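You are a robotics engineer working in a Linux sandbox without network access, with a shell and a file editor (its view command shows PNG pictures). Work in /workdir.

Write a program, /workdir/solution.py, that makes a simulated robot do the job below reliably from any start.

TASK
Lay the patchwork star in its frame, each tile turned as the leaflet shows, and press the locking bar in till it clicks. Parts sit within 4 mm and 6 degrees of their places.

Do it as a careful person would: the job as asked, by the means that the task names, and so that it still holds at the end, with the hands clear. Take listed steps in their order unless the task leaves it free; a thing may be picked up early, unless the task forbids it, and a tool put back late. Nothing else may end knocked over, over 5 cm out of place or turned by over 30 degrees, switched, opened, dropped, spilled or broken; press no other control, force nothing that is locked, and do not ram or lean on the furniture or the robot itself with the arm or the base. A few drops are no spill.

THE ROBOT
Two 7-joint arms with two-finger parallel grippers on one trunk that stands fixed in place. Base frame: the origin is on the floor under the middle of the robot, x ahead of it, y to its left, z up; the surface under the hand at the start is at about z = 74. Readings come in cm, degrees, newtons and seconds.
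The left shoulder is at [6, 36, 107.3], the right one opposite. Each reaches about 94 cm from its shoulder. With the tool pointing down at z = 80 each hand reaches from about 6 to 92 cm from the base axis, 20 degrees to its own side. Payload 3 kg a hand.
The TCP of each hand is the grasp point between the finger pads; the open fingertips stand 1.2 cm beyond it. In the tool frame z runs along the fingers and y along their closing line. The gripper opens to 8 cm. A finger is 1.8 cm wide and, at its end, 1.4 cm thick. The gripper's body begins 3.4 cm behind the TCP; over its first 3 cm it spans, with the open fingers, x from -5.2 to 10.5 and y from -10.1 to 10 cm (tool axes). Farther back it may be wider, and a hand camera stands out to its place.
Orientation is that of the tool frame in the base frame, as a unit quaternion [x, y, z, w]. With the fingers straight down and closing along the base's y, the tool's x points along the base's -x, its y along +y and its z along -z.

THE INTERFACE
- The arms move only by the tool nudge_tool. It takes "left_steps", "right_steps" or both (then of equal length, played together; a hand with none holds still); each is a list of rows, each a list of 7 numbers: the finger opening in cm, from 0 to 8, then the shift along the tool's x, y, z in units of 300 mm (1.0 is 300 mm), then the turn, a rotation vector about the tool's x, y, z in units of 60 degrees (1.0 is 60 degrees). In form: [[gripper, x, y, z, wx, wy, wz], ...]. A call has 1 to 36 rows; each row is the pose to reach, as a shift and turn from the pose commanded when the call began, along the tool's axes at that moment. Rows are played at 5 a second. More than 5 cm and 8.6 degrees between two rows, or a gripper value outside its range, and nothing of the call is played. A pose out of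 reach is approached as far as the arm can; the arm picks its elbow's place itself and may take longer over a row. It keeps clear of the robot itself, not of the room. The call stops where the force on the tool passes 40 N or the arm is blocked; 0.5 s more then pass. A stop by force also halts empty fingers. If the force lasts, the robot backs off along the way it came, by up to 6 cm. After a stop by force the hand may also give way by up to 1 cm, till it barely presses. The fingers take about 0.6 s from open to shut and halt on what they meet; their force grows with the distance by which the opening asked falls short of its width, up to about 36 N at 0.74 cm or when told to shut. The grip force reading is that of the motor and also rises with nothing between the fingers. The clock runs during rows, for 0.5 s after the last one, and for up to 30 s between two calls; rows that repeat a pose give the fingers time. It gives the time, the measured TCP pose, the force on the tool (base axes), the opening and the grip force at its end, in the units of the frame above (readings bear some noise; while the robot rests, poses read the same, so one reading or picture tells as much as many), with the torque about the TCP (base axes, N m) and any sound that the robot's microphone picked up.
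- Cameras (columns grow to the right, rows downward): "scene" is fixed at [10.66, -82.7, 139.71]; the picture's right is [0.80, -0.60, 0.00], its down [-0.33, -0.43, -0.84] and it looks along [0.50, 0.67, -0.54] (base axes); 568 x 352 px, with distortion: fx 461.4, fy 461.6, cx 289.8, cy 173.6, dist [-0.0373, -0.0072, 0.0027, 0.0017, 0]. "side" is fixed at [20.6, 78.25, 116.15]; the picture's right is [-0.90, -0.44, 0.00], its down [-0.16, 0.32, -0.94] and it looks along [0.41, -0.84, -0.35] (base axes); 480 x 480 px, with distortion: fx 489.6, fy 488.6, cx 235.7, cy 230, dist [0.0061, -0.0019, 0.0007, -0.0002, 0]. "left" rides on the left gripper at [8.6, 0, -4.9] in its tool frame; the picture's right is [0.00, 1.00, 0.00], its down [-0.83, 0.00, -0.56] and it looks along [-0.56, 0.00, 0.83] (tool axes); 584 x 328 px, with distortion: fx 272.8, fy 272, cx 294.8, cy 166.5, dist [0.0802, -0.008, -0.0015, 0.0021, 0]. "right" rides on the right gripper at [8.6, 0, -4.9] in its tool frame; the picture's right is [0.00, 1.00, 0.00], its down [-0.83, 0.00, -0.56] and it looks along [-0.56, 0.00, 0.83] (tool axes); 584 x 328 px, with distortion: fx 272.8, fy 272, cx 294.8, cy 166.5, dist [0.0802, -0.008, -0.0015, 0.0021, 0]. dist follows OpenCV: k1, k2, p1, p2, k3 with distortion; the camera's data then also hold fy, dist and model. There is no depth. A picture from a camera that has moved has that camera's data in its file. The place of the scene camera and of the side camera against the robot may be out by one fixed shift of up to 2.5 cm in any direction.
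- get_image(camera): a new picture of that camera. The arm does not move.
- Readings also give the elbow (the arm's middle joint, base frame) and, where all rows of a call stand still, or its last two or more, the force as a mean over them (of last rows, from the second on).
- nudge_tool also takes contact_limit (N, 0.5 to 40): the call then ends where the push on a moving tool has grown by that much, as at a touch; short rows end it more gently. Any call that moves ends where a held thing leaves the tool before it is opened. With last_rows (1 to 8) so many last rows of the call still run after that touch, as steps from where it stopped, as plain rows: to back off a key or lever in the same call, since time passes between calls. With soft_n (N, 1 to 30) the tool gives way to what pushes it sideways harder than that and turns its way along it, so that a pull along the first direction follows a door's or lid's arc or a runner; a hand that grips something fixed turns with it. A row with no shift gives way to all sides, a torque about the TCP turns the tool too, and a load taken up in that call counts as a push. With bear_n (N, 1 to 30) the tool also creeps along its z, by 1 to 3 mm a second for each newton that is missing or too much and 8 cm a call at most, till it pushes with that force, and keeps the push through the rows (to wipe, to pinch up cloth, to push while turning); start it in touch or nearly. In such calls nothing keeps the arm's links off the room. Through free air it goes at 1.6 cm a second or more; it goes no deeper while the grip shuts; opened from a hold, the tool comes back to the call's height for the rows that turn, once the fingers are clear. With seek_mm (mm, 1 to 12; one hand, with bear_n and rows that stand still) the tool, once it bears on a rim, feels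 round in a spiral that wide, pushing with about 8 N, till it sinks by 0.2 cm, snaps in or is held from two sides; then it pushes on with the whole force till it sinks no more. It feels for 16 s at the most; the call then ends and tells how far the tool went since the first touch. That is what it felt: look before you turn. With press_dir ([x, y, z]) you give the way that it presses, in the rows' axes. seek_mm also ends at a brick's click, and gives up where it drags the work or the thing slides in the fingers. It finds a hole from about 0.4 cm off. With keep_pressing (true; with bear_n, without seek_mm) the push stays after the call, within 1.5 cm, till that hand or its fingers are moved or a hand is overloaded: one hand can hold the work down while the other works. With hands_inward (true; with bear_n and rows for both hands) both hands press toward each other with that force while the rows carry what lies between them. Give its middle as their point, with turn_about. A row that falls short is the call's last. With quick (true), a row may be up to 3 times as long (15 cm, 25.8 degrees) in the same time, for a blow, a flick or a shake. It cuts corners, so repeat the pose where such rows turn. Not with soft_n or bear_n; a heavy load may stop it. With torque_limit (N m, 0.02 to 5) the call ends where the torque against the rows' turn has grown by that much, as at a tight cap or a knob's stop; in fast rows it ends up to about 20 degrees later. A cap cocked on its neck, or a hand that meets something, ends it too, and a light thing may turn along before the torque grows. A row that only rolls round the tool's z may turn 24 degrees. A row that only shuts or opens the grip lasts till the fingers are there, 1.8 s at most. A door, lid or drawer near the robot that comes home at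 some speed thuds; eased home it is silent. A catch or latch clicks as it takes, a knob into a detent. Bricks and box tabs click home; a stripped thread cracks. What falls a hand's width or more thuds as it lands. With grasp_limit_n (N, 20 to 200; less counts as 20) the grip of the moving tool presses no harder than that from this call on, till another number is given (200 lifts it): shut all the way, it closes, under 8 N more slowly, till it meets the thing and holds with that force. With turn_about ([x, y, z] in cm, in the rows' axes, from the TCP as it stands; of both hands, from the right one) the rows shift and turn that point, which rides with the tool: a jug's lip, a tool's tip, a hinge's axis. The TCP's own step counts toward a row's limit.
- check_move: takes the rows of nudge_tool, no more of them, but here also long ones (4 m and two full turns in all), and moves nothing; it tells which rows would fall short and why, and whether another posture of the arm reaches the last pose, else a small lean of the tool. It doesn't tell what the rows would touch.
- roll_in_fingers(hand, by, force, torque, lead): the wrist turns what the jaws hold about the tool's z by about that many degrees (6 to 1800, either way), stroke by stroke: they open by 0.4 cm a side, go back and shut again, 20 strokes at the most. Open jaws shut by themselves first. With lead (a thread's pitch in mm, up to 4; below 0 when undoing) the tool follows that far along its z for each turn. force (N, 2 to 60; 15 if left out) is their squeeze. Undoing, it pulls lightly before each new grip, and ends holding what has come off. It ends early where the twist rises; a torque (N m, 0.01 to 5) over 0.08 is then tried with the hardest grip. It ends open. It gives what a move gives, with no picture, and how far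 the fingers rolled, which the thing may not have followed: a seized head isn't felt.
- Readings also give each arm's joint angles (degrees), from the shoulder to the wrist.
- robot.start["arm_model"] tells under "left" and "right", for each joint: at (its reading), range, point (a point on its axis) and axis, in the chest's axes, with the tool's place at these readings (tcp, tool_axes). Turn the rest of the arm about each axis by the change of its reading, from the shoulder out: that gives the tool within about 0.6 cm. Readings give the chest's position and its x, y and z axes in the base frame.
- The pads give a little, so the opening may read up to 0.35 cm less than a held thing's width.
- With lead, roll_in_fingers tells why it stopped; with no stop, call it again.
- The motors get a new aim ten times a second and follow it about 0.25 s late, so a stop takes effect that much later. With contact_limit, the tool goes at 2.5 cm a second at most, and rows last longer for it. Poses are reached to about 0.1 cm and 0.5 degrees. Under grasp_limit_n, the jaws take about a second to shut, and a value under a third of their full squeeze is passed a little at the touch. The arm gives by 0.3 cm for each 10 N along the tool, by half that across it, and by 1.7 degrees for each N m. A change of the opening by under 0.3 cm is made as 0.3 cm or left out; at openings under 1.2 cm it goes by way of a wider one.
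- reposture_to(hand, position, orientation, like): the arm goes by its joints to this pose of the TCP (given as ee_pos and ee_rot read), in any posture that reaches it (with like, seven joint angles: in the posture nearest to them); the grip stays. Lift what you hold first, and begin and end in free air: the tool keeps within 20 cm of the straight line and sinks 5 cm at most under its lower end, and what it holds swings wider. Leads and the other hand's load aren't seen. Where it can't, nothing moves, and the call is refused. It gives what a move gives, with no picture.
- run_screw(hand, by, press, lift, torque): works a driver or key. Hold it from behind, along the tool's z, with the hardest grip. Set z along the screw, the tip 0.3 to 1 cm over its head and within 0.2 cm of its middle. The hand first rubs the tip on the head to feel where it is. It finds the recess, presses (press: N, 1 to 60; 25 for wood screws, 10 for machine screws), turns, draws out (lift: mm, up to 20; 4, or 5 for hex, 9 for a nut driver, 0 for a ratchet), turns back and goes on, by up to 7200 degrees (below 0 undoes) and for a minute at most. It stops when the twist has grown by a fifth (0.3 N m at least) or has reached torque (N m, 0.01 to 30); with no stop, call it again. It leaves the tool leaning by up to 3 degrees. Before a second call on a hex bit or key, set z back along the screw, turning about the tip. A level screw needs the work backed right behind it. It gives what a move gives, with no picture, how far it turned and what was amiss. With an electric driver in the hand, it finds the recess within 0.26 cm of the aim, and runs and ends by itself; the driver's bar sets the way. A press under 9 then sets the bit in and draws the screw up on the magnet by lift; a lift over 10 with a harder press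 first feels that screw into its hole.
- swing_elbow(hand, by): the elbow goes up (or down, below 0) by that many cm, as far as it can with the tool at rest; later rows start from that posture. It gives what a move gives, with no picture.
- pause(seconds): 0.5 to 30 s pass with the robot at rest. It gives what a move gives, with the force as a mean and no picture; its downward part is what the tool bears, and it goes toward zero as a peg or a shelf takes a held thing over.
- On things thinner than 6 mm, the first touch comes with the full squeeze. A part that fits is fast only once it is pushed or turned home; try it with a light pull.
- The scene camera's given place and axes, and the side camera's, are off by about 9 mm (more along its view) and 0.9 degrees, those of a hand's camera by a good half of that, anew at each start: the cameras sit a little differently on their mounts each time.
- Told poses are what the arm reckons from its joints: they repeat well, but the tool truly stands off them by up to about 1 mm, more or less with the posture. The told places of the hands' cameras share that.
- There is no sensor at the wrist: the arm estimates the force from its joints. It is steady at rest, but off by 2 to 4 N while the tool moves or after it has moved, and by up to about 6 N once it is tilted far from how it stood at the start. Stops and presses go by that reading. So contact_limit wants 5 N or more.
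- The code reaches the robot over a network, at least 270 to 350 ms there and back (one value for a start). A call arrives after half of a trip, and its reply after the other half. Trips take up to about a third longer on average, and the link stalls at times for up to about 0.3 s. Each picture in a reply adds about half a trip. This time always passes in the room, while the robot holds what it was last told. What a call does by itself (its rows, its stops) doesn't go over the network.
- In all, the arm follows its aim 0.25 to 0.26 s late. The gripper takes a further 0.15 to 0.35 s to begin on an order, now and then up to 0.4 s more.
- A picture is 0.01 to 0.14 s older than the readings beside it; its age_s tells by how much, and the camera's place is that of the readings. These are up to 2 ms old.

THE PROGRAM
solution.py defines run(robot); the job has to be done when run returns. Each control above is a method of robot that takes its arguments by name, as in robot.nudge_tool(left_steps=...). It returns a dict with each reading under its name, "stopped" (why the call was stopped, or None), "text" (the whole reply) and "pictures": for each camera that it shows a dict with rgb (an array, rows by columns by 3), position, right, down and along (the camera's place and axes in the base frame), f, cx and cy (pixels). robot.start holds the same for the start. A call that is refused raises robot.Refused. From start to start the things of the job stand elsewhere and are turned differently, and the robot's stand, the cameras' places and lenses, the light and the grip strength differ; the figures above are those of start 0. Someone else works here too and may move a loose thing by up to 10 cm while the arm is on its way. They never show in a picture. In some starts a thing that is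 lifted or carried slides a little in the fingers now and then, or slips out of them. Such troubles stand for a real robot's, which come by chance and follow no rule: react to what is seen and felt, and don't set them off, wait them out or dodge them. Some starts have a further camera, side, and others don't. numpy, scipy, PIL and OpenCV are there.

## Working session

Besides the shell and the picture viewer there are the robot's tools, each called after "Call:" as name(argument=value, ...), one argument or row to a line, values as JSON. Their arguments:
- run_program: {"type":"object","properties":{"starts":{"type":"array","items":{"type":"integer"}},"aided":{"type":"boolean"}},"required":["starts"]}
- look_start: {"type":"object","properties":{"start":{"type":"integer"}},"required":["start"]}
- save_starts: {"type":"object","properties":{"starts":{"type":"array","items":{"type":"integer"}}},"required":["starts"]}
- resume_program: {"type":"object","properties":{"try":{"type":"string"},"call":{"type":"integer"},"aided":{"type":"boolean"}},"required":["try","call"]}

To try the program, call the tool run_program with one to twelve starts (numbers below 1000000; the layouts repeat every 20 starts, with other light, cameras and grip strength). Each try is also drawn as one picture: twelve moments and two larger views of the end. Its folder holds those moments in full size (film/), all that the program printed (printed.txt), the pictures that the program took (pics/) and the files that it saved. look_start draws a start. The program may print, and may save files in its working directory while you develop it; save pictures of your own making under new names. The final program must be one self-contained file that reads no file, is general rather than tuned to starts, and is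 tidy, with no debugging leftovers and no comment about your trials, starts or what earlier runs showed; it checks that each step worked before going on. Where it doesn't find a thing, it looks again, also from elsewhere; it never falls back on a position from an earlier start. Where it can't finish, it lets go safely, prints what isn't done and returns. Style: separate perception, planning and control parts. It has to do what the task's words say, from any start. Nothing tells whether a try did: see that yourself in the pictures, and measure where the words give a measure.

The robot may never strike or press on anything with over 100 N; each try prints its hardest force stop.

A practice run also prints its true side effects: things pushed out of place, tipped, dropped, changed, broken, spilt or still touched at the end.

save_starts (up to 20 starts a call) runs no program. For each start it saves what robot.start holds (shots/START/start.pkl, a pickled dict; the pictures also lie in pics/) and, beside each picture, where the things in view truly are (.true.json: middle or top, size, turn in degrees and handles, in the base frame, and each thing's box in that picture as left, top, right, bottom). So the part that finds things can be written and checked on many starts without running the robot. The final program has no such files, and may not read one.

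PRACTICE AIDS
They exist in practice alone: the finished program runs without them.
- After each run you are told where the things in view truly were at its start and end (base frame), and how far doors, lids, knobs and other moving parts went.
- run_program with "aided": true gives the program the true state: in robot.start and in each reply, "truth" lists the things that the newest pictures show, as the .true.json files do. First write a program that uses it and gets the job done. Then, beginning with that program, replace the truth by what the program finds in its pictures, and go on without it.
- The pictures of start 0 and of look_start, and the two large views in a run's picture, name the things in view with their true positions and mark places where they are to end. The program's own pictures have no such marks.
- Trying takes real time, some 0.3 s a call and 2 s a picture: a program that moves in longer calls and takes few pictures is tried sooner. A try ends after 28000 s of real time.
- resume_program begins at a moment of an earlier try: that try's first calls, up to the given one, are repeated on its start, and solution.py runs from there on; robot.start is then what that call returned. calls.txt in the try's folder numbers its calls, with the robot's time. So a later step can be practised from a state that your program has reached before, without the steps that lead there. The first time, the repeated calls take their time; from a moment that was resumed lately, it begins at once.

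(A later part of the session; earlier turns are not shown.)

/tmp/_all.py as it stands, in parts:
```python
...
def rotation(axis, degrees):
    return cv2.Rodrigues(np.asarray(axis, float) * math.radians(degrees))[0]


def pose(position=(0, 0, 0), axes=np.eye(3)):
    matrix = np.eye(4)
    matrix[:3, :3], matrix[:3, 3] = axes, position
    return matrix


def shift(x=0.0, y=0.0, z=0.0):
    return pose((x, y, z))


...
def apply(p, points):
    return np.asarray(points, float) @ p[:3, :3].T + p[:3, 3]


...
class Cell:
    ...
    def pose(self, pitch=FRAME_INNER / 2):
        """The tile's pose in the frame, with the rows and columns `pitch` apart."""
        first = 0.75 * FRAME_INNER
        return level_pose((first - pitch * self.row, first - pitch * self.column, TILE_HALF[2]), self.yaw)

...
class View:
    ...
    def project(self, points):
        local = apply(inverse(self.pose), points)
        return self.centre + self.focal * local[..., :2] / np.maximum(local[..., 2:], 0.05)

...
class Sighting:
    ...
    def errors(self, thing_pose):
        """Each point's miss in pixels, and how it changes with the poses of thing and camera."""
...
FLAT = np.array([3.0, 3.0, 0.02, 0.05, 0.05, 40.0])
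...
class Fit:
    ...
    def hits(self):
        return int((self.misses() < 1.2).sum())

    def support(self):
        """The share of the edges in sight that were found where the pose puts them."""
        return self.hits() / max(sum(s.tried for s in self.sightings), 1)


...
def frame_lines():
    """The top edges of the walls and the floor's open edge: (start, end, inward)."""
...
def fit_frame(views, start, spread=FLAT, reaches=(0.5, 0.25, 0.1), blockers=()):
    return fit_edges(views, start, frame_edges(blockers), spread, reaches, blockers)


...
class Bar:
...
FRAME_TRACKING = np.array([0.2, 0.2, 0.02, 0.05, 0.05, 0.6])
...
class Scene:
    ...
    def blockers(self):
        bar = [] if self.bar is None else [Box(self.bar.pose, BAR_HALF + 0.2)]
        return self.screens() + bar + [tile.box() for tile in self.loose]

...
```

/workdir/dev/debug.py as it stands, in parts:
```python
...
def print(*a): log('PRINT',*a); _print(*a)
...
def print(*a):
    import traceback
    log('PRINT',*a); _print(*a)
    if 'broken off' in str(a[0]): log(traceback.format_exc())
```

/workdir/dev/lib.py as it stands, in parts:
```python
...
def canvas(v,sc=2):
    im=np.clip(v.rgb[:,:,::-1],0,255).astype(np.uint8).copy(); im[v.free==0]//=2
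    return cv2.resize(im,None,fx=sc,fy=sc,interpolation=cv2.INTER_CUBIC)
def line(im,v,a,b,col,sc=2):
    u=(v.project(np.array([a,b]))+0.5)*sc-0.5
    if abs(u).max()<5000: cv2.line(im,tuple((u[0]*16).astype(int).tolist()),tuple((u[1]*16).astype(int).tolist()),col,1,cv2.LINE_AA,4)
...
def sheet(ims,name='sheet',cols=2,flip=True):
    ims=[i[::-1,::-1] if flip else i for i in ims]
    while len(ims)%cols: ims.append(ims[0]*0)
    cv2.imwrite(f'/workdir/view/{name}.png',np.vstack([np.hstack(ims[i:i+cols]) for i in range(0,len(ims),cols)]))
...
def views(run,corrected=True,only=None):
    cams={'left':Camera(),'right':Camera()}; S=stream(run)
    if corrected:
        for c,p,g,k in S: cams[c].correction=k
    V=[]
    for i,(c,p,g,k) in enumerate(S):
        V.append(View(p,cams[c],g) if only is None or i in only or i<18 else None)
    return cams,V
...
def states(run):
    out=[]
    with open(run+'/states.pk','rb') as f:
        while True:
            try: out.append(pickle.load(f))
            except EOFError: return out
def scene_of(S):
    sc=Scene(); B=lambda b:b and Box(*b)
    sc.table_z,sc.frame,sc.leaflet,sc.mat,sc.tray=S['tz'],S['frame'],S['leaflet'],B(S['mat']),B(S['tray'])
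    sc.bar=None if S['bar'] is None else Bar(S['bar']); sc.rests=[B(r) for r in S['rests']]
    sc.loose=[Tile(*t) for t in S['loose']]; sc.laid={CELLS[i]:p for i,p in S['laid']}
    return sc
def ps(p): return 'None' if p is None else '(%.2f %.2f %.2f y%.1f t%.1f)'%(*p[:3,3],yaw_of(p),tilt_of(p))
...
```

```bash
cd /workdir; cat dev/src/32_tiles.py dev/src/36_bar.py dev/src/37_calibration.py
```

```text
# =============================================================================
# Perception: tiles
# =============================================================================
@dataclass(eq=False)
class Tile:
    kind: str
    pose: np.ndarray
    half = TILE_HALF

    def box(self):
        return Box(self.pose, self.half)


def face_points(sign):
    """Points inside the tile's first (sign 1) or second (sign -1) triangle."""
    steps = np.linspace(-1.75, 1.75, 9)
    return np.array([(a, b, TILE_HALF[2]) for a in steps for b in steps if sign * (a + b) > 0.6])


FACE_POINTS = (face_points(1), face_points(-1))
SURROUND = np.array([rotation(Z, a) @ (2.6, b, TILE_HALF[2])
                     for a in (0, 90, 180, 270) for b in np.linspace(-1.8, 1.8, 7)])


def tile_edges(kind):
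    """The edges of a tile's top, each rated by the colour that the view shows beside it."""
    def edges_of(view, p):
        corners = np.array([(1, -1, 1), (1, 1, 1), (-1, 1, 1), (-1, -1, 1)]) * TILE_HALF
        likeness = []
        for points, colour in zip(FACE_POINTS, TILE_COLOURS[kind]):
            placed = apply(p, points)
            seen = view.shows(placed)
            if seen.sum() < 4:
                return []
            rgb = view.sample(view.project(placed[seen]))
            share = colour_shares(rgb, view.light * view.shade_at(p[:3, 3]))[colour]
            likeness.append(like_colour(np.median(rgb[share >= 0.8 * share.max()], axis=0)))
        edges = [Edge(corners[i], corners[(i + 1) % 4], inward, likeness[i // 2])
                 for i, inward in enumerate((-X, -Y, X, Y))]
        if kind != "plain":
            edges.append(Edge(corners[0], corners[2], -unit(X + Y), likeness[1]))
        return edges
    return edges_of


def print_match(view, kind, p, blockers=()):
    """How well a tile's top shows the colours of its kind; None if it is out of sight."""
    matches = []
    for points, colour in zip(FACE_POINTS, TILE_COLOURS[kind]):
        placed = apply(p, points)
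        seen = view.shows(placed, blockers)
        if seen.sum() < 6:
            return None
        matches.append(view.colours_at(placed[seen], view.shade_at(p[:3, 3]))[colour].mean())
    return min(matches)


def spot_tiles(view, xs, ys, top_z, blockers=()):
    """Rough places of tiles in one view, by matching their prints on a level plane."""
    plan = Plan(xs, ys, top_z, 0.3)
    shares, seen = plan.shares(view, blockers)
    colours = ("cream", "teal", "magenta", "yellow")
    radius = np.hypot(*plan.stencil_axes(4.3, 0))
    filled = mean_under(np.max([shares[k] for k in colours], axis=0), radius < 2.0)
    cells = np.nonzero((filled > 0.5) & (mean_under(seen, radius < 2.7) > 0.9))
    patches = {k: np.lib.stride_tricks.sliding_window_view(np.pad(shares[k], len(radius) // 2), radius.shape)
               [cells].reshape(-1, radius.size) for k in colours}
    options, scores = [], []
    for yaw in range(0, 90, 10):
        a, b = (c.ravel() for c in plan.stencil_axes(4.3, yaw))
        size = np.maximum(abs(a), abs(b))
        halves = [(size < 2.05) & (d > 0.2) for d in (a + b, b - a, -a - b, a - b)]
        stencils = np.array(halves + [(size > 2.35) & (size < 3.0)], np.float32).T
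        means = {k: (patches[k] @ stencils / stencils.sum(0)).T for k in colours}
        for kind, (first, second) in TILE_COLOURS.items():
            around = (means[first][4] + means[second][4]) / 2
            for quarter in range(1 if kind == "plain" else 4):
                one, two = means[first][quarter], means[second][(quarter + 2) % 4]
                scores.append((one + two) / 4 + np.minimum(one, two) / 2 - around)
                options.append((kind, yaw + 90 * quarter))
    best, choice, points = np.max(scores, axis=0), np.argmax(scores, axis=0), plan.points[cells]
    spots = []
    while best.max(initial=0) > 0.35:
        cell = np.argmax(best)
        kind, yaw = options[choice[cell]]
        spots.append(Tile(kind, level_pose(points[cell] - TILE_HALF[2] * Z, yaw)))
        best[np.linalg.norm(points - points[cell], axis=1) < 3.4] = 0
    return spots


def fit_tile(view, tile, spread=FREE, reaches=(0.8, 0.4, 0.15), blockers=()):
    return fit_edges([view], tile.pose, tile_edges(tile.kind), spread, reaches, blockers)


def shows_tile(view, p, blockers=()):
    """Whether a tile at this pose has its whole top in the picture and turned to the camera."""
    corners = apply(p, CUBE_CORNERS[1::2] * (TILE_HALF + [0.1, 0.1, 0]))
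    return view.shows(corners, blockers).all() and unit(view.eye - p[:3, 3]) @ p[:3, 2] > 0.45


def confirms(view, kind, fit):
    """Whether edges and print bear out a loose tile; a plain one must stand out all round."""
    if kind == "plain" and view.colours_at(apply(fit.pose, SURROUND))["cream"].mean() > 0.3:
        return False
    return (fit.support() >= 0.75 and fit.hits() >= 11
            and (print_match(view, kind, fit.pose) or 0) > 0.55)


def detect_tiles(view, xs, ys, top_z, blockers=()):
    """The tiles that one view shows whole, each with the fit of its edges."""
    found = []
    for spot in spot_tiles(view, xs, ys, top_z, blockers):
        fit = fit_tile(view, spot)
        if not confirms(view, spot.kind, fit):
            fit = fit_tile(view, Tile(spot.kind, fit.pose))
        if confirms(view, spot.kind, fit) and shows_tile(view, fit.pose):
            found.append((Tile(spot.kind, fit.pose), fit))
    return found


def turned_like(tile, p):
    """A tile's pose; of a plain tile's four equal poses, the one nearest to p."""
    turns = (0, 90, 180, 270) if tile.kind == "plain" else (0,)
    return min((tile.pose @ turn(Z, a) for a in turns), key=lambda q: separation(q, p)[1])


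def squared(p, axis, direction):
    """The pose turned the least that lays one of its axes along a direction, either way."""
    own = p[:3, axis]
    swing = np.cross(own, direction * np.sign(own @ direction))
    angle = math.degrees(math.asin(min(np.linalg.norm(swing), 1.0)))
    return pose(p[:3, 3], rotation(unit(swing), angle) @ p[:3, :3])


def held_tile_edges(kind):
    """The edges of a tile's top, and the outline of the felt sides that face the camera."""
    def edges_of(view, p):
        edges = tile_edges(kind)(view, p)
        for start, end, inward, normal, on_outline in box_edges(TILE_HALF, apply(inverse(p), view.eye)):
            if on_outline and not normal[2] and min(start[2], end[2]) < 0:
                likeness = like_face(view, p, np.linspace(start, end, 9)[1:-1] + 0.8 * inward)
                if likeness:
                    edges.append(Edge(start, end, inward, likeness))
        return edges
    return edges_of


def in_tool_axes(tool, spread):
    """Weights of a prior whose spreads are given in the tool's axes."""
    to_tool = np.kron(np.eye(2), tool[:3, :3].T)
    return to_tool.T @ stiffness(np.array(spread)) @ to_tool


def measure_held(view, kind, expected):
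    """A tile's pose between the fingers, in the tool's axes; None if the view doesn't bear out any."""
    view, tool = view.unmasked(), view.tool
    flush = squared(expected, int(np.argmax(abs(expected[1, :2]))), Y)
    flush[1, 3] = 0.0

    def fit_from(start, spread=(0.4, 0.05, 0.3, 0.5, 6.0, 0.5), reaches=(0.5, 0.25, 0.12)):
        return fit_edges([view], tool @ start, held_tile_edges(kind), in_tool_axes(tool, spread), reaches)

    best = fit_from(flush, reaches=(0.25, 0.12))
    x, _, z = (inverse(tool) @ best.pose - flush)[:3, 3]
    unmoved = abs(x) < 0.4 and abs(z) < 0.22 and separation(tool @ flush, best.pose)[1] < 5
    if unmoved and best.support() > 0.68 and best.hits() >= 13:
        return shift(x=x / 2) @ flush
    fits = [best] + [fit_from(shift(z=slid) @ turn(Y, swung) @ flush) for slid in (0, 0.5) for swung in (0, -12, 12)]
    if separation(flush, expected)[1] > 3:
        fits += [fit_from(blend(flush, expected, share), (0.5, 0.1, 0.4, 4.0, 6.0, 8.0)) for share in (0.5, 1.0)]
    best = max(fits, key=Fit.hits)
    return inverse(tool) @ best.pose if best.hits() >= 10 and best.support() > 0.6 else None
# =============================================================================
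# Perception: the locking bar
# =============================================================================
UNSEEN_PEGS = 0.15   # the evidence for pegs on a side that no view shows


@dataclass(eq=False)
class Bar:
    pose: np.ndarray
    half = BAR_HALF

    def box(self):
        return Box(self.pose, self.half)

    def pegs(self):
        half = np.array([PEG_RADIUS, PEG_RADIUS, PEG_LENGTH / 2])
        return [Box(self.pose @ shift(x, 0, -BAR_HALF[2] - half[2]), half) for x in (-PEG_X, PEG_X)]

    def boxes(self):
        return [self.box()] + self.pegs()


def bar_edges(with_ridges):
    def edges_of(view, p):
        edges = []
        for start, end, inward, _, on_outline in box_edges(BAR_HALF, apply(inverse(p), view.eye)):
            parts = 2 if np.linalg.norm(end - start) > 5 else 1
            stops = np.linspace(start, end, parts + 1)
            for a, b in zip(stops, stops[1:]):
                if on_outline:
                    edges.append(Edge(a, b, inward, like_share(view, "walnut")))
                elif with_ridges:
                    likeness = like_face(view, p, np.linspace(a, b, 9)[1:-1] + 0.35 * inward)
                    if likeness:
                        edges.append(Edge(a, b, inward, likeness))
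        return edges
    return edges_of


def spot_bar(views, xs, ys, z, blockers=()):
    """The bar's rough place, taken to lie level: a strip of dark wood of its length."""
    plan = Plan(xs, ys, z, 0.35)

    def stencils(a, b):
        inside = (abs(a) < BAR_HALF[0]) & (abs(b) < 0.8)
        flanks = (abs(a) < BAR_HALF[0]) & (abs(b) > 2.2) & (abs(b) < 3.0)
        tips = (abs(a) > BAR_HALF[0] + 0.7) & (abs(a) < BAR_HALF[0] + 2.5) & (abs(b) < 1.5)
        return inside, flanks | tips

    score, p = plan.best_match(plan.mosaic(views, "walnut", blockers), 12.0, np.arange(-90, 90, 3), stencils)
    return p if score > 0.45 else None


def peg_points(p):
    """Points on the outer part of each peg's axis."""
    return [apply(p, [(x, 0, -BAR_HALF[2] - PEG_LENGTH * k) for k in (0.5, 0.75, 1.0)]) for x in (-PEG_X, PEG_X)]


def peg_evidence(views, p, blockers=()):
    """How much the spots where the pegs would show differ from the same spots further along the bar."""
    body = [Box(p, BAR_HALF), *blockers]
    contrasts = [UNSEEN_PEGS]
    for view in views:
        for points in peg_points(p):
            trio = np.stack([points + k * 1.1 * p[:3, 0] for k in (0, -1, 1)])
            seen = view.shows(trio, body).all(0)
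            if seen.any():
                peg, before, after = np.log(view.sample(view.project(trio[:, seen])) + 8.0)
                apart = np.minimum(np.linalg.norm(peg - before, axis=1), np.linalg.norm(peg - after, axis=1))
                contrasts.append(min(np.mean(apart - 0.5 * np.linalg.norm(before - after, axis=1)), 0.6))
    return np.mean(contrasts)


def fit_bar(views, start, spread, reaches=(0.3, 0.12), blockers=()):
    return fit_edges(views, start, bar_edges(True), spread, reaches, blockers)


def fit_rough_bar(views, rough, blockers):
    """The bar's fit from a rough place: first its outline, then its roll."""
    along = apply(rough, np.linspace(-X, X, 17) * BAR_HALF)
    views = [view for view in views if view.shows(along + 1.5 * Z, blockers).mean() > 0.5]
    outline = bar_edges(False)
    coarse = fit_edges(views, rough, outline, np.array([1, 1, 1, 8, 8, 8.0]), (1.0, 0.6), blockers).pose
    rolled = [fit_edges(views, coarse @ turn(X, roll), outline, FREE, (0.5, 0.3), blockers).pose
              for roll in range(0, 180, 30)]
    return max((fit_bar(views, p, FREE, (0.3, 0.12), blockers) for p in [rough] + rolled), key=Fit.hits)


def locate_bar(views, starts, blockers=()):
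    """The bar's best fit from some rough places, turned with its pegs where they show; None if it is poor."""
    best = max((fit_rough_bar(views, rough, blockers) for rough in starts), key=Fit.hits, default=None)
    if best is None or best.support() < 0.45 or best.hits() < 20:
        return None
    views = [sighting.view for sighting in best.sightings]
    sides = [best.pose @ turn(X, roll) for roll in (0, 90, 180, 270)]
    likeliest = max(sides, key=lambda p: peg_evidence(views, p, blockers) + 0.01 * p[2, 2])
    return fit_bar(views, likeliest, FREE, blockers=blockers)


def confirms_bar(view, fit):
    """Whether the edges and the dark wood between them bear out the bar."""
    along = apply(fit.pose, np.linspace(-X, X, 35) * BAR_HALF)
    seen = along[view.shows(along)]
    return (len(seen) > 2 and fit.hits() >= 6 and fit.support() > 0.5
            and view.colours_at(seen)["walnut"].mean() > 0.5)


def between_fingers(held):
    """A bar's pose in the tool once the fingers have shut on two of its faces."""
    flush = squared(held, 1 + int(abs(held[1, 2]) > abs(held[1, 1])), Y)
    flush[1, 3] = 0.0
    return flush


def fit_presented_bar(view, expected, blockers):
    """The fit of a bar in the other hand; that hand's readings count for much unless the bar has slid."""
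    steady = fit_bar([view], expected, np.array([0.3, 0.3, 0.15, 0.5, 0.5, 0.5]), (0.5, 0.25, 0.12), blockers)
    if steady.support() > 0.75:
        return steady
    slid = fit_bar([view], expected, np.array([0.5, 0.5, 0.5, 4.0, 4.0, 4.0]), (0.9, 0.5, 0.25, 0.12), blockers)
    return slid if slid.hits() > 1.2 * steady.hits() else steady


def measure_held_bar(view, expected):
    """The bar's pose between the fingers, in the tool's axes; only a clear slide changes its depth and pitch."""
    def fit_from(start, depth, pitch):
        weights = in_tool_axes(view.tool, (0.5, 0.1, depth, 0.3, pitch, 0.7))
        return fit_bar([view], view.tool @ start, weights, (0.5, 0.25, 0.1))

    steady = fit_from(expected, 0.03, 0.3)
    slid = max((fit_from(turn(Y, swung) @ expected, 0.15, 2.0) for swung in (0, -6, 6)), key=Fit.hits)
    if slid.hits() > 1.25 * steady.hits() + 2:
        return between_fingers(inverse(view.tool) @ slid.pose)
    return shift(x=(inverse(view.tool) @ steady.pose - expected)[0, 3]) @ expected


# =============================================================================
# Perception: the cameras' seats, from tiles seen in many views
# =============================================================================
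MOUNT_SPREAD = np.array([0.5, 0.5, 0.5, 0.6, 0.6, 0.6])


def gather_tiles(views, xs, ys, top_z, blockers):
    """Each tile that the views show, with all its sightings."""
    seen = [pair for view in views for pair in detect_tiles(view, xs, ys, top_z, blockers)]
    seen.sort(key=lambda pair: np.linalg.norm(pair[1].sightings[0].view.eye - pair[0].pose[:3, 3]))
    sightings = {}
    for tile, fit in seen:
        same = [known for known in sightings if np.linalg.norm((known.pose - tile.pose)[:2, 3]) < 3.3]
        if not same:
            sightings[tile] = fit.sightings
        elif same[0].kind == tile.kind:
            tile.pose = turned_like(tile, same[0].pose)
            if abs(wrap(yaw_of(tile.pose) - yaw_of(same[0].pose))) < 12:
                sightings[same[0]] += fit_tile(fit.sightings[0].view, tile, reaches=(0.15,)).sightings
    return sightings


def adjust_bundle(sightings, cameras, table_z, levels):
    """Fit all tiles, the cameras' seats and the table's height together; gives that height.

    `levels` tells for the tiles that lie flat how high their middles are over the table.
    """
    tiles = list(sightings)
    priors = [level_pose(tile.pose[:3, 3], yaw_of(tile.pose)) for tile in tiles]
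    size = 6 * (len(tiles) + len(cameras)) + 1
    blocks = {thing: np.arange(6 * k, 6 * k + 6) for k, thing in enumerate(tiles + cameras)}
    for width in (20.0, 10.0, 5.0, 3.0, 2.0, 1.5, 1.0, 1.0):
        normal, slope = np.zeros((size, size)), np.zeros(size)

        def add(columns, jacobian, weights, errors):
            normal[np.ix_(columns, columns)] += jacobian.T @ weights @ jacobian
            slope[columns] += jacobian.T @ weights @ errors

        add([-1], np.eye(1), np.eye(1), [table_z - TABLE_Z])
        for camera in cameras:
            add(blocks[camera], np.eye(6), stiffness(MOUNT_SPREAD), offset_from(np.eye(4), camera.correction))
        for tile, prior in zip(tiles, priors):
            prior[2, 3] = table_z + levels.get(tile, MAT_THICKNESS + TILE_HALF[2])
            add(np.append(blocks[tile], -1), np.column_stack([np.eye(6), -np.eye(6)[2]]),
                stiffness(FLAT if tile in levels else FREE), offset_from(prior, tile.pose))
            for sighting in sightings[tile]:
                errors, by_tile, by_camera = sighting.errors(tile.pose)
                add(np.append(blocks[tile], blocks[sighting.view.camera]), np.hstack([by_tile, by_camera]),
                    np.diag(robust_weights(errors, width)), errors)
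        step = -np.linalg.solve(normal, slope)
        table_z += step[-1]
        for tile in tiles:
            tile.pose = stepped(tile.pose, step[blocks[tile]])
        for camera in cameras:
            camera.correction = camera.correction @ stepped(np.eye(4), step[blocks[camera]])
    return table_z


def calibrate(sightings, cameras, table_z):
    """Adjust freely first, then again with the level tiles held to the mat or the table."""
    adjust_bundle(sightings, cameras, table_z, {})
    heights = {tile: tile.pose[2, 3] for tile in sightings if tilt_of(tile.pose) < 3.5}
    if not heights:
        return table_z
    on_mat = np.percentile(list(heights.values()), 65)
    levels = {tile: TILE_HALF[2] + (MAT_THICKNESS if z > on_mat - 0.5 else 0.0)
              for tile, z in heights.items() if min(abs(z - on_mat), abs(z - on_mat + MAT_THICKNESS)) < 0.3}
    return adjust_bundle(sightings, cameras, on_mat - MAT_THICKNESS - TILE_HALF[2], levels)
```

```bash
cd /workdir; cat dev/debug.py dev/tail.py dev/x10.py dev/lib.py dev/ed.py dev/bl.sh dev/mkstate.py; ls runs
```

```text
# ---- dev only: logging
import pickle as _pk, time as _tm
_LOG=open('log.txt','w'); _PICS=open('pics.pk','wb'); _N=[0,0]
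np.set_printoptions(precision=2,suppress=True,linewidth=220)
def log(*a): _LOG.write(' '.join(map(str,a))+'\n'); _LOG.flush()
def ps(p): return 'None' if p is None else '(%.2f %.2f %.2f y%.1f t%.1f)'%(*p[:3,3],yaw_of(p),tilt_of(p))
def ts(p): return '(%.2f %.2f %.2f y%.0f t%.0f)'%(*p[:3,3],yaw_of(p@turn(Y,180)),180-tilt_of(p))
class _Spy:
    def __init__(s,r): s.r=r; s.start=r.start; s.Refused=r.Refused
    def __getattr__(s,k):
        f=getattr(s.r,k)
        def g(**kw):
            _N[1]+=1; o=f(**kw)
            if k=='check_move' and any('short' in x for x in o): log('  #%d check'%_N[1],o['text'][:400].replace('\n',' | '))
            return o
        return g
_look=Arm.look
def _look2(self):
    picture=self.robot.get_image(camera=self.side)['pictures'][self.side]
    _pk.dump((self.side,picture,self.gap,self.camera.correction),_PICS); _PICS.flush()
    log('  #%d pic %d'%(_N[1],_N[0]),self.side); _N[0]+=1
    return View(picture,self.camera,self.gap)
Arm.look=_look2
_follow=Arm.follow
def _follow2(self,waypoints,*a,**k):
    goal=waypoints[-1]; r=_follow(self,waypoints,*a,**k); R=self.readings; m=self.measured
    log('  #%d %.0fs'%(_N[1],R['clock']),self.side[0],ts(goal),'e',m[:3,3]-goal[:3,3],'%.1f'%separation(m,goal)[1],'F',self.force,'gap %.2f/%.1f'%(self.gap,self.opening),'q7 %.0f/%.0f'%(R[self.side+'_joint angles'][6],self.reach.posture(m)[1]),(R['stopped'] or '')[:110],R.get('heard',''))
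    return r
Arm.follow=_follow2
def _wrap(owner,name,before=None,after=None):
    f=getattr(owner,name) if owner else globals()[name]
    def g(*a,**k):
        if before: log(name,before(*a,**k))
        r=f(*a,**k)
        if after: log(name,'->',after(r,*a,**k))
        return r
    setattr(owner,name,g) if owner else globals().__setitem__(name,g)
def _dump(sc): return 'tz %.2f frame %s leaflet %s bar %s\n'%(sc.table_z,ps(sc.frame),ps(sc.leaflet),ps(sc.bar and sc.bar.pose))+' '.join(t.kind[:3]+ps(t.pose) for t in sc.loose)
def _held(p): return 'None' if p is None else '%s z-axis %s x-axis %s'%(p[:3,3],p[:3,2],p[:3,0])
_wrap(Workplace,'survey',after=lambda r,s:_dump(s.scene))
_wrap(Workplace,'search',after=lambda r,s,*a,**k:_dump(s.scene))
_wrap(Workplace,'travel',after=None)
_wrap(TileLayer,'bring_tile',before=lambda s,c:'======== %s'%c)
_wrap(Workplace,'approach',after=lambda p,*a:'%s %s %s cost %.1f open %.1f grip %s'%(p.side,getattr(p.thing,'kind','bar'),ps(p.thing.pose),p.cost,p.opening,p.grip[:3,3]))
_wrap(Scene,'find_bar',after=lambda r,s,*a:'%s %s'%(r,s.bar and _held(s.bar.pose)))
_wrap(TileLayer,'set_aside',before=lambda *a:'')
_wrap(Scene,'update_tiles',after=lambda r,s,v,c,rad:' '.join(t.kind[:3]+ps(t.pose) for t in s.loose if np.linalg.norm((t.pose[:3,3]-c)[:2])<rad+4))
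_wrap(None,'measure_held',after=lambda r,v,k,e:_held(r)+' was '+_held(e))
_wrap(Scene,'track_frame',after=lambda r,s,*v:'%s %s'%(r,ps(s.frame)))
_wrap(Scene,'measure_laid',after=lambda r,s,v,c,e:'None' if r is None else 'off %s %.1f'%((r-c.pose())[:2,3],wrap(yaw_of(r)-c.yaw)))
_print=print
def print(*a): log('PRINT',*a); _print(*a)
def _b(b): return None if b is None else (b.pose,b.half)
def _state(place,**more):
    sc=place.scene
    return dict(tz=sc.table_z,frame=sc.frame,leaflet=sc.leaflet,mat=_b(sc.mat),tray=_b(sc.tray),bar=sc.bar and sc.bar.pose,rests=[_b(r) for r in sc.rests],
        loose=[(t.kind,t.pose) for t in sc.loose],laid=[(CELLS.index(c),p) for c,p in sc.laid.items()],
        arms={k:(a.aim,a.opening,a.camera.correction,a.camera.greys) for k,a in place.arms.items()},**more)
_ST=open('states.pk','wb')
def _save(place,what,**more):
    _pk.dump((_N[1],what,_state(place,**more)),_ST); _ST.flush(); return 'STATE #%d'%_N[1]
def _restore(robot,S):
    place=Workplace(robot); sc=place.scene; B=lambda b:b and Box(*b)
    sc.table_z,sc.frame,sc.leaflet,sc.mat,sc.tray=S['tz'],S['frame'],S['leaflet'],B(S['mat']),B(S['tray'])
    sc.bar=None if S['bar'] is None else Bar(S['bar']); sc.rests=[B(r) for r in S['rests']]
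    sc.loose=[Tile(*t) for t in S['loose']]; sc.laid={CELLS[i]:p for i,p in S['laid']}
    for k,a in place.arms.items(): a.aim,a.opening,a.camera.correction,a.camera.greys=S['arms'][k]
    return place
_wrap(TileLayer,'fill',before=lambda s,c:_save(s.place,'fill',cell=CELLS.index(c)))
_wrap(BarFitter,'lock',before=lambda s:_save(s.place,'lock'))
_wrap(BarFitter,'fit',before=lambda s,a,h:_save(s.place,'fit',side=a.side,held=h)+' '+_held(h))
_wrap(BarFitter,'press',before=lambda s:_save(s.place,'press'))
_wrap(BarFitter,'find',after=lambda r,s:'pegs %s %s'%tuple(peg_offsets(s.scene)))
_wrap(BarFitter,'insert',before=lambda s,a,h,d,w:ts(d),after=lambda r,*a:r)
_wrap(BarFitter,'put_down',before=lambda *a:'')
_wrap(Workplace,'drag',before=lambda *a:'')
_wrap(None,'measure_held_bar',after=lambda r,v,e:_held(r))
_wrap(None,'fit_presented_bar',after=lambda r,v,e,b:'%d %.2f %s %s'%(r.hits(),r.support(),(inverse(e)@r.pose)[:3,3],turn_between(e,r.pose)))
_wrap(BarFitter,'rub',before=lambda s,a:a)
_wrap(TileLayer,'review',after=lambda r,s:[str(c) for c in r])
def print(*a):
    import traceback
    log('PRINT',*a); _print(*a)
    if 'broken off' in str(a[0]): log(traceback.format_exc())
_run=run
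def run(robot):
    try: _run(_Spy(robot))
    except Exception:
        import traceback; log(traceback.format_exc()); _print('EXC',traceback.format_exc()[-300:])
MIS=[(-0.45,0.0,0.66),(-2.3,0.5,2.0),(3.0,1.0,3.0),(-0.5,0.6,1.6)]
def run(robot):
    i=_which(robot); S=SS[i]; place=_restore(robot,S); f=BarFitter(place); sc=place.scene; arm=place.arms[S['side']]; held=S['held']
    down=plan_fitting(sc.frame,arm.reach,held); x,y,z=MIS[i]
    f.carry(arm,held,along_frame(sc.frame,x,y,3.0)@down); arm.follow([along_frame(sc.frame,x,y,z)@down],pace=0.4,contact_limit=8)
    if i==3:
        b=arm.aim@held; seat=sc.frame@level_pose((HOLE_X-0.15,0,1.1),yaw_of(inverse(sc.frame)@b))
        for sg in (1,-1):
            p=seat@turn(X,sg*75); t=p@inverse(held)
            if t[0,2]>0: break
        arm.rise(4); arm.fly([shift(x=-4,z=6)@b@inverse(held)]); arm.fly([shift(z=5)@seat@turn(X,sg*40)@inverse(held)]); arm.follow([shift(z=0.5)@seat@turn(X,sg*40)@inverse(held)],pace=0.4,contact_limit=8)
    f.let_go(arm,held); r=f.lock(); print('locked',r)
    if 0:
        for along in (6,-6):
            with f.fingers_over(along) as (arm,tool):
                arm.follow([shift(z=-1.2) @ tool], pace=0.15, rest=3)
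    print(TileLayer(place).review())
    place.withdraw()
import glob,os,pickle,json,sys,time
_src=''.join(open(f).read() for f in sorted(glob.glob('/workdir/dev/src/*.py')))
open('/tmp/_all.py','w').write(_src)
exec(compile(_src,'/tmp/_all.py','exec'))
np.set_printoptions(precision=2,suppress=True,linewidth=200)
def truth(s):
    T={}
    for f in glob.glob(f'/workdir/shots/{s%20}/pics/*.true.json'):
        for t in json.load(open(f))['things']: T[tuple(t['centre'])]=t
    return list(T.values())
def xviews(run):
    cams={'left':Camera(),'right':Camera()}
    return cams,[(c,View(p,cams[c],8.0)) for c,p,_ in pickle.load(open(run+'/pics.pkl','rb')) if c in cams]
def canvas(v,sc=2):
    im=np.clip(v.rgb[:,:,::-1],0,255).astype(np.uint8).copy(); im[v.free==0]//=2
    return cv2.resize(im,None,fx=sc,fy=sc,interpolation=cv2.INTER_CUBIC)
def line(im,v,a,b,col,sc=2):
    u=(v.project(np.array([a,b]))+0.5)*sc-0.5
    if abs(u).max()<5000: cv2.line(im,tuple((u[0]*16).astype(int).tolist()),tuple((u[1]*16).astype(int).tolist()),col,1,cv2.LINE_AA,4)
def drawbox(im,v,b,col=(0,255,0),sc=2,top=False):
    c=b.corners()
    for i in range(8):
        for k in(1,2,4):
            if not i&k and (not top or i&1): line(im,v,c[i],c[i|k],col,sc)
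def sheet(ims,name='sheet',cols=2,flip=True):
    ims=[i[::-1,::-1] if flip else i for i in ims]
    while len(ims)%cols: ims.append(ims[0]*0)
    cv2.imwrite(f'/workdir/view/{name}.png',np.vstack([np.hstack(ims[i:i+cols]) for i in range(0,len(ims),cols)]))
def stream(run):
    out=[]
    with open(run+'/pics.pk','rb') as f:
        while True:
            try: out.append(pickle.load(f))
            except EOFError: return out
def views(run,corrected=True,only=None):
    cams={'left':Camera(),'right':Camera()}; S=stream(run)
    if corrected:
        for c,p,g,k in S: cams[c].correction=k
    V=[]
    for i,(c,p,g,k) in enumerate(S):
        V.append(View(p,cams[c],g) if only is None or i in only or i<18 else None)
    return cams,V
def survey(s): return views(f'/workdir/runs/{6+s//10:03d}_start{s}',False)
def scene_views(s):
    SC=pickle.load(open('/workdir/dev/scenes.pkl','rb'))[s]; cams,V=survey(s)
    for k in cams: cams[k].correction=SC['cams'][k]
    return SC,V
def states(run):
    out=[]
    with open(run+'/states.pk','rb') as f:
        while True:
            try: out.append(pickle.load(f))
            except EOFError: return out
def scene_of(S):
    sc=Scene(); B=lambda b:b and Box(*b)
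    sc.table_z,sc.frame,sc.leaflet,sc.mat,sc.tray=S['tz'],S['frame'],S['leaflet'],B(S['mat']),B(S['tray'])
    sc.bar=None if S['bar'] is None else Bar(S['bar']); sc.rests=[B(r) for r in S['rests']]
    sc.loose=[Tile(*t) for t in S['loose']]; sc.laid={CELLS[i]:p for i,p in S['laid']}
    return sc
def ps(p): return 'None' if p is None else '(%.2f %.2f %.2f y%.1f t%.1f)'%(*p[:3,3],yaw_of(p),tilt_of(p))
def bar_looks(run):
    """triples of picture numbers before each find_bar"""
    L=open(run+'/log.txt').read().split('\n'); L=L[[i for i,l in enumerate(L) if l.startswith('lock')][0]:]; pics=[]; out=[]
    for l in L:
        if ' pic ' in l: pics.append(int(l.split()[2]))
        elif l.startswith('find_bar'):
            if 2<=len(pics)<=3: out.append((pics,l))
            pics=[]
        elif not l.startswith('  #'): pics=[]
    return out
def sub(f,a,b,n=1):
    f='/workdir/dev/src/'+f; s=open(f).read(); assert s.count(a)>=1,(f,a); open(f,'w').write(s.replace(a,b) if n==0 else s.replace(a,b,n))
def cut(f,a,b,new):
    """replace from marker a up to (not including) marker b (None: the end)"""
    f='/workdir/dev/src/'+f; s=open(f).read(); i=s.index(a); j=len(s) if b is None else s.index(b,i+1); open(f,'w').write(s[:i]+new+s[j:])
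def add(f,new):
    f='/workdir/dev/src/'+f; s=open(f).read().rstrip('\n'); open(f,'w').write(s+'\n\n\n'+new.strip('\n')+'\n\n\n')
#!/bin/bash
# bl.sh RUN [from-regex]: condensed log
sed -n "/${2:-^lock}/,\$p" /workdir/runs/$1/log.txt | grep  "^[a-zA-Z]\|stopped\|snap\|thud\|File\| pic " | grep -v "^track\|^press\|^search\|^$" | sed 's/q7 [-0-9/]* //; s/stopped in row [0-9]* ([a-z]* hand)//; s/; the comm.*//; s/^  #[0-9]* pic \([0-9]*\) .*/p\1/' | awk '/^p[0-9]/{printf "%s ",$0;next}{print}' | cut -c1-200
import pickle,sys,base64
SS=[]
for a in sys.argv[1:]:
    run,call=a.split(':'); f=open('/workdir/runs/%s/states.pk'%run,'rb'); S=None
    while True:
        try: n,w,s=pickle.load(f)
        except EOFError: break
        if n==int(call): S=s
    SS.append(S)
open('/workdir/dev/st.py','w').write('''import base64
SS=_pk.loads(base64.b64decode(%r))
def _which(robot):
    return int(np.argmin([sum(np.linalg.norm(np.array(robot.start[k+'_ee_pos'])-S['arms'][k][0][:3,3]) for k in OUTWARD) for S in SS]))
'''%base64.b64encode(pickle.dumps(SS)))
002_start1
003_start0
004_start0
004_start10
004_start16
004_start17
004_start19
004_start5
005_start5
006_start0
006_start1
006_start2
006_start3
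006_start4
006_start5
006_start6
006_start7
006_start8
006_start9
007_start10
007_start11
007_start12
007_start13
007_start14
007_start15
007_start16
007_start17
007_start18
007_start19
008_start0
008_start7
009_start1
009_start14
009_start16
009_start19
009_start6
009_start9
010_start6
011_start6
012_start12
012_start16
012_start3
012_start9
013_start9
014_start16
015_start9
016_start16
017_start3
018_start12
```

```bash
cd /workdir; grep -v "^  #" runs/016_start16/log.txt | cut -c1-190 | head -60; grep " pic " runs/016_start16/log.txt | head -14
```

```text
lock STATE #9
find_bar -> True [60.2  1.  75.9] z-axis [ 0.02  0.   -1.  ] x-axis [ 0.01 -1.   -0.  ]
track_frame -> True (72.38 1.09 75.79 y0.1 t0.0)
find -> pegs [-2.36 -0.08  0.99] [-2.53 -0.08  1.04]
approach -> left bar (60.20 1.00 75.90 y-66.5 t178.7) cost 9.1 open 2.8 grip [-7.75 -0.   -1.3 ]
put_down 
PRINT the locking bar: the hands didn't meet
find_bar -> True [51.98  1.11 74.91] z-axis [ 0.02  0.   -1.  ] x-axis [ 0.01 -1.   -0.  ]
track_frame -> True (72.38 0.72 75.79 y0.0 t0.0)
find -> pegs [-10.6    0.39   0.01] [-10.72   0.39   0.03]
approach -> left bar (51.98 1.11 74.91 y-81.7 t178.7) cost 7.5 open 2.8 grip [-7.75 -0.   -0.9 ]
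fit_presented_bar -> 20 0.83 [-0.1   0.   -0.03] [-0.07  0.39  0.  ]
fit STATE #66 [-1.5  0.   1.7] z-axis [-0.  0. -1.] x-axis [ 1. -0. -0.]
measure_held_bar -> [-1.52  0.    1.7 ] z-axis [-0.  0. -1.] x-axis [ 1. -0. -0.]
track_frame -> False (72.38 0.72 75.79 y0.0 t0.0)
put_down 
PRINT the locking bar: the pegs didn't find their holes
find_bar -> True [73.45  0.63 79.21] z-axis [ 0. -0.  1.] x-axis [ 1. -0. -0.]
track_frame -> True (97.02 32.50 75.78 y-2.9 t0.0)
find -> pegs [-18.18 -27.29   2.54] [ -6.19 -38.73   2.51]
approach -> left bar (73.45 0.63 79.21 y-0.2 t0.1) cost 10.5 open 2.8 grip [-7.75  0.    1.08]
put_down 
PRINT the locking bar: the hands didn't meet
find_bar -> True [73.46  0.79 79.19] z-axis [ 0. -0.  1.] x-axis [ 1. -0. -0.]
track_frame -> True (97.02 32.50 75.78 y-2.9 t0.0)
find -> pegs [-18.18 -27.13   2.51] [ -6.2  -38.56   2.5 ]
approach -> left bar (73.46 0.79 79.19 y-0.1 t0.3) cost 10.5 open 2.8 grip [-7.75  0.    1.08]
put_down 
PRINT the locking bar: the hands didn't meet
find_bar -> True [73.47  0.71 79.21] z-axis [ 0. -0.  1.] x-axis [ 1.    0.01 -0.  ]
track_frame -> True (97.02 32.50 75.78 y-2.9 t0.0)
find -> pegs [-18.16 -27.26   2.54] [ -6.18 -38.59   2.52]
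approach -> left bar (73.47 0.71 79.21 y0.3 t0.2) cost 10.5 open 2.8 grip [-7.75  0.    1.08]
put_down 
PRINT the locking bar: the hands didn't meet
find_bar -> True [73.41  0.7  79.18] z-axis [0. 0. 1.] x-axis [ 1.    0.01 -0.  ]
track_frame -> True (97.02 32.50 75.78 y-2.9 t0.0)
find -> pegs [-18.22 -27.31   2.51] [ -6.25 -38.59   2.49]
approach -> left bar (73.41 0.70 79.18 y0.6 t0.2) cost 10.5 open 2.8 grip [-7.75  0.    1.08]
put_down 
PRINT the locking bar: the hands didn't meet
find_bar -> True [73.44  0.74 79.19] z-axis [ 0. -0.  1.] x-axis [ 1.    0.01 -0.  ]
track_frame -> True (97.02 32.50 75.78 y-2.9 t0.0)
find -> pegs [-18.19 -27.28   2.51] [ -6.21 -38.52   2.5 ]
approach -> left bar (73.44 0.74 79.19 y0.8 t0.1) cost 10.5 open 2.8 grip [-7.75  0.    1.08]
put_down 
PRINT the locking bar: the hands didn't meet
find_bar -> True [73.34  2.02 78.41] z-axis [-0.1   0.99 -0.01] x-axis [ 0.99  0.1  -0.  ]
track_frame -> True (97.02 32.50 75.78 y-2.9 t0.0)
find -> pegs [-18.16 -27.43   2.63] [ -6.3  -37.61   2.63]
approach -> left bar (73.34 2.02 78.41 y5.8 t90.5) cost 9.7 open 3.1 grip [-7.75 -0.76  0.  ]
put_down 
PRINT the locking bar: the hands didn't meet
find_bar -> True [73.42  2.14 78.41] z-axis [-0.1   1.   -0.01] x-axis [ 1.   0.1 -0. ]
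track_frame -> True (98.19 32.32 75.79 y-12.1 t0.0)
find -> pegs [-13.59 -31.37   2.65] [ -2.15 -39.75   2.62]
approach -> left bar (73.42 2.14 78.41 y5.6 t90.5) cost 9.7 open 3.1 grip [-7.75 -0.76  0.  ]
put_down 
PRINT the locking bar: the hands didn't meet
find_bar -> True [74.15  3.78 78.42] z-axis [-0.1  1.  -0. ] x-axis [ 1.   0.1 -0. ]
  #12 pic 0 left
  #15 pic 1 left
  #18 pic 2 left
  #21 pic 3 left
  #36 pic 4 left
  #39 pic 5 left
  #42 pic 6 left
  #45 pic 7 left
  #59 pic 8 right
  #69 pic 9 right
  #72 pic 10 right
  #75 pic 11 right
  #85 pic 12 left
  #88 pic 13 left
```

```bash
cd /workdir; cat > dev/t22.py <<'EOF'
exec(open('/workdir/dev/lib.py').read())
run='/workdir/runs/016_start16'
cams,V=views(run,only=range(0,13))
S=states(run)[0][2]; sc=scene_of(S)
print(ps(sc.frame))
f0=sc.frame
sc.bar=Bar(pose((51.98,1.11,74.91),rotation(Z,90)))
ims=[]
for idx in ([5,6,7],[9],[10,11]):
    vs=[V[i] for i in idx]
    for st in (f0,shift(y=-0.37)@f0):
      for spread,reaches in ((FRAME_TRACKING,(0.3,0.12)),(FLAT,(1.0,0.5,0.25,0.12))):
        fit=fit_frame(vs,st,spread,reaches,sc.blockers())
        print(idx,ps(st),ps(fit.pose),fit.hits(),[s.tried for s in fit.sightings],'%.2f'%fit.support())
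    fit=fit_frame(vs,f0,FRAME_TRACKING,(0.3,0.12),sc.blockers())
    for v,s in zip(vs,fit.sightings):
        im=canvas(v,1)
        for a,b,_ in frame_lines(): line(im,v,apply(f0,a),apply(f0,b),(0,255,0),1)
        if len(s.points):
            e=s.errors(fit.pose)[0]
            for q,ee in zip(v.project(apply(fit.pose,s.points)),e): cv2.circle(im,tuple(q.astype(int).tolist()),3,(255,0,0) if abs(ee)<1.2 else (0,0,255),1)
        ims.append(im)
sheet(ims,cols=2)
EOF
python3 dev/t22.py
```

```text
(72.18 1.17 75.79 y0.2 t0.0)
[5, 6, 7] (72.18 1.17 75.79 y0.2 t0.0) (72.38 1.17 75.78 y-0.0 t0.0) 20 [np.int64(7), np.int64(10), np.int64(4)] 0.95
[5, 6, 7] (72.18 1.17 75.79 y0.2 t0.0) (72.38 1.18 75.78 y-0.0 t0.0) 20 [np.int64(7), np.int64(10), np.int64(4)] 0.95
[5, 6, 7] (72.18 0.80 75.79 y0.2 t0.0) (72.38 0.80 75.78 y-0.0 t0.0) 20 [np.int64(7), np.int64(10), np.int64(4)] 0.95
[5, 6, 7] (72.18 0.80 75.79 y0.2 t0.0) (72.38 0.81 75.78 y-0.0 t0.0) 22 [np.int64(7), np.int64(11), np.int64(4)] 1.00
[9] (72.18 1.17 75.79 y0.2 t0.0) (72.12 1.23 75.83 y0.6 t0.1) 35 [np.int64(39)] 0.90
[9] (72.18 1.17 75.79 y0.2 t0.0) (72.12 1.23 75.83 y0.6 t0.1) 35 [np.int64(39)] 0.90
[9] (72.18 0.80 75.79 y0.2 t0.0) (72.10 1.26 75.82 y0.7 t0.0) 37 [np.int64(37)] 1.00
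[9] (72.18 0.80 75.79 y0.2 t0.0) (72.12 1.23 75.83 y0.6 t0.1) 35 [np.int64(39)] 0.90
[10, 11] (72.18 1.17 75.79 y0.2 t0.0) (72.20 1.22 75.78 y-0.0 t0.0) 36 [np.int64(44), np.int64(44)] 0.41
[10, 11] (72.18 1.17 75.79 y0.2 t0.0) (72.20 1.23 75.78 y-0.0 t0.0) 36 [np.int64(44), np.int64(44)] 0.41
[10, 11] (72.18 0.80 75.79 y0.2 t0.0) (72.21 1.17 75.76 y-0.1 t0.0) 29 [np.int64(36), np.int64(44)] 0.36
[10, 11] (72.18 0.80 75.79 y0.2 t0.0) (72.20 1.22 75.78 y-0.0 t0.0) 36 [np.int64(44), np.int64(44)] 0.41
```

View /workdir/view/sheet.png

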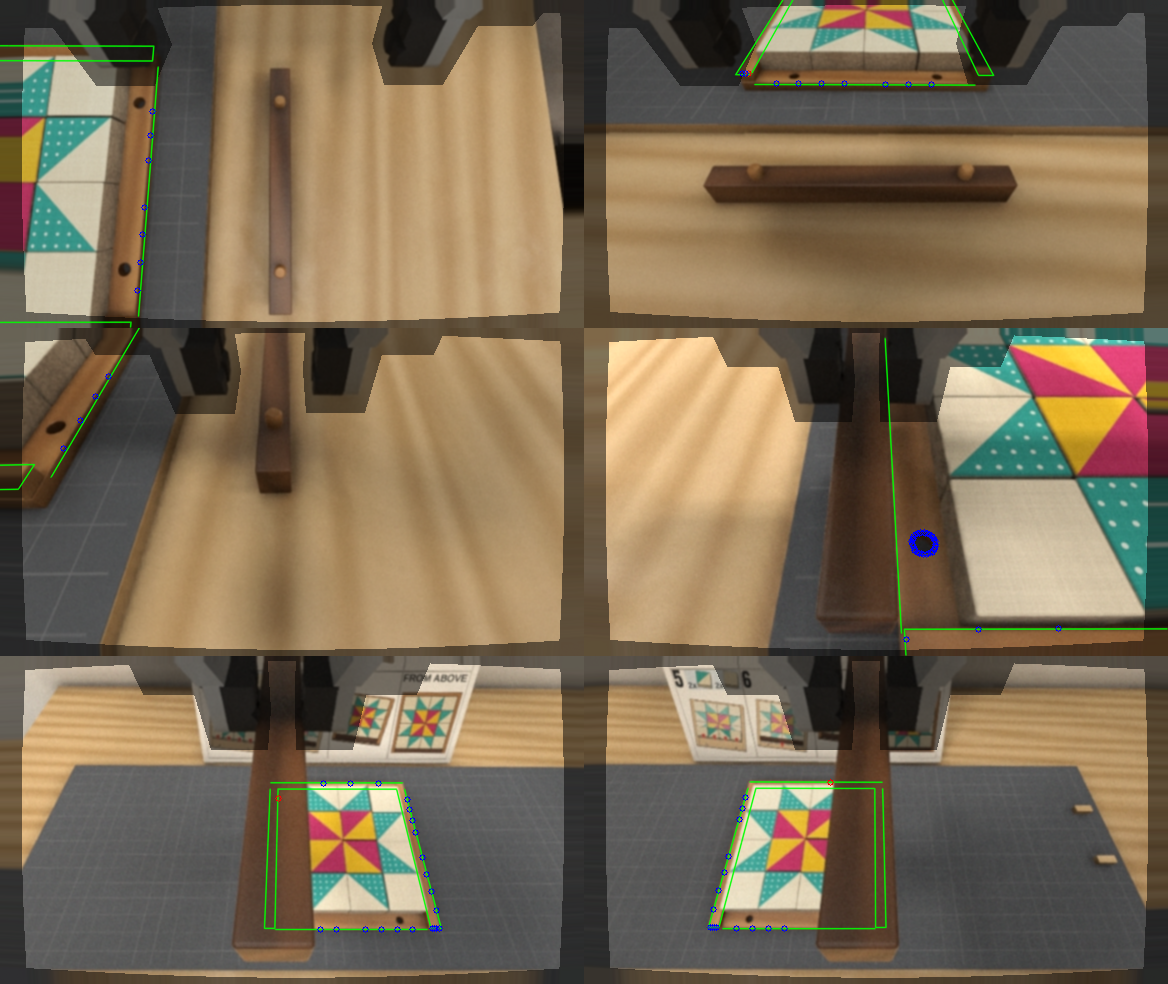

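```bash
cd /workdir; sed -n '/^approach/,/^put_down/p' runs/016_start16/log.txt | head -24 | cut -c1-330
```

```text
approach -> left bar (60.20 1.00 75.90 y-66.5 t178.7) cost 9.1 open 2.8 grip [-7.75 -0.   -1.3 ]
  #21 pic 3 left
  #22 953s l (59.96 8.72 81.73 y-89 t1) e [ 0.05 -0.03 -0.02] 0.3 F [ 2.2  0.2 -0.9] gap 2.82/2.8 q7 -69/-62  
  #23 957s l (60.06 8.74 77.24 y-89 t1) e [0.04 0.   0.  ] 0.3 F [ 0.3 -2.7  1.8] gap 2.82/2.8 q7 -71/-62  
  #24 958s l (60.06 8.74 77.24 y-89 t1) e [ 0.04 -0.01  0.01] 0.3 F [ 0.5 -2.6  1.9] gap 1.50/0.6 q7 -71/-62  
  #25 960s l (60.06 8.74 81.12 y-89 t1) e [ 0.02 -0.01  0.02] 0.3 F [ 2.1 -2.9 -0.1] gap 1.50/0.6 q7 -70/-62  
  #26 check right hand would fall short: row 13, 14, 15, 16, 17, 18 (row 13: the arm would meet the other arm; short by 1.3 cm and 2.0 degrees; no clear posture reaches the last pose from here; it does with the tool turned by [0.0, 0.0, 15.0] degrees about the base axes)
  #27 check right hand would fall short: row 22, 23, 24, 25, 26, 27 (row 22: the arm would meet the other arm; short by 0.7 cm and 2.0 degrees; another posture of the arm reaches the last pose)
  #28 check right hand would fall short: row 21, 22, 23, 24, 25, 26 (row 21: the arm would meet the other arm; short by 1.9 cm and 5.0 degrees; no clear posture reaches the last pose from here)
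put_down 
approach -> left bar (51.98 1.11 74.91 y-81.7 t178.7) cost 7.5 open 2.8 grip [-7.75 -0.   -0.9 ]
  #45 pic 7 left
  #46 996s l (51.79 8.83 80.32 y-89 t1) e [-0.08 -0.06  0.06] 0.4 F [ 1.2 -1.5 -0.3] gap 2.85/2.8 q7 -59/-58  
  #47 1000s l (51.89 8.84 75.82 y-89 t1) e [-0.04 -0.07  0.01] 0.4 F [ 1.1 -2.8  1.4] gap 2.85/2.8 q7 -60/-58  
  #48 1001s l (51.89 8.84 75.82 y-89 t1) e [-0.05 -0.07  0.02] 0.4 F [ 0.9 -2.4  2. ] gap 1.50/0.6 q7 -60/-58  
  #49 1004s l (51.89 8.84 80.70 y-89 t1) e [-0.08 -0.09  0.01] 0.4 F [ 3.  -2.2 -0.6] gap 1.50/0.6 q7 -59/-58  
  #50 check right hand would fall short: row 16, 17, 18 (row 16: the arm would meet the other arm; short by 3.7 cm and 5.0 degrees; another posture of the arm reaches the last pose)
  #53 1009s l (58.63 21.62 92.79 y0 t90) e [-0.05 -0.04  0.04] 0.1 F [-0.7 -4.4 -2.9] gap 1.50/0.6 q7 -60/-15  
  #56 1018s r (67.81 10.47 92.84 y-180 t90) e [0.08 0.06 0.05] 0.4 F [0.6 7.3 2.4] gap 3.39/3.4 q7 -198/193  
  #58 1020s r (67.82 14.47 92.84 y180 t90) e [ 0.04  0.08 -0.02] 0.3 F [1.7 7.  2.5] gap 3.39/3.4 q7 -199/193  
  #59 pic 8 right
fit_presented_bar -> 20 0.83 [-0.1   0.   -0.03] [-0.07  0.39  0.  ]
  #60 1022s r (67.75 17.01 92.85 y-180 t90) e [0.04 0.08 0.02] 0.3 F [0.1 6.6 0.4] gap 3.39/3.4 q7 -198/193  
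  #61 1024s r (67.74 19.01 92.85 y-180 t90) e [0.1  0.05 0.02] 0.3 F [0.4 5.9 1.6] gap 3.39/3.4 q7 -198/193  
```

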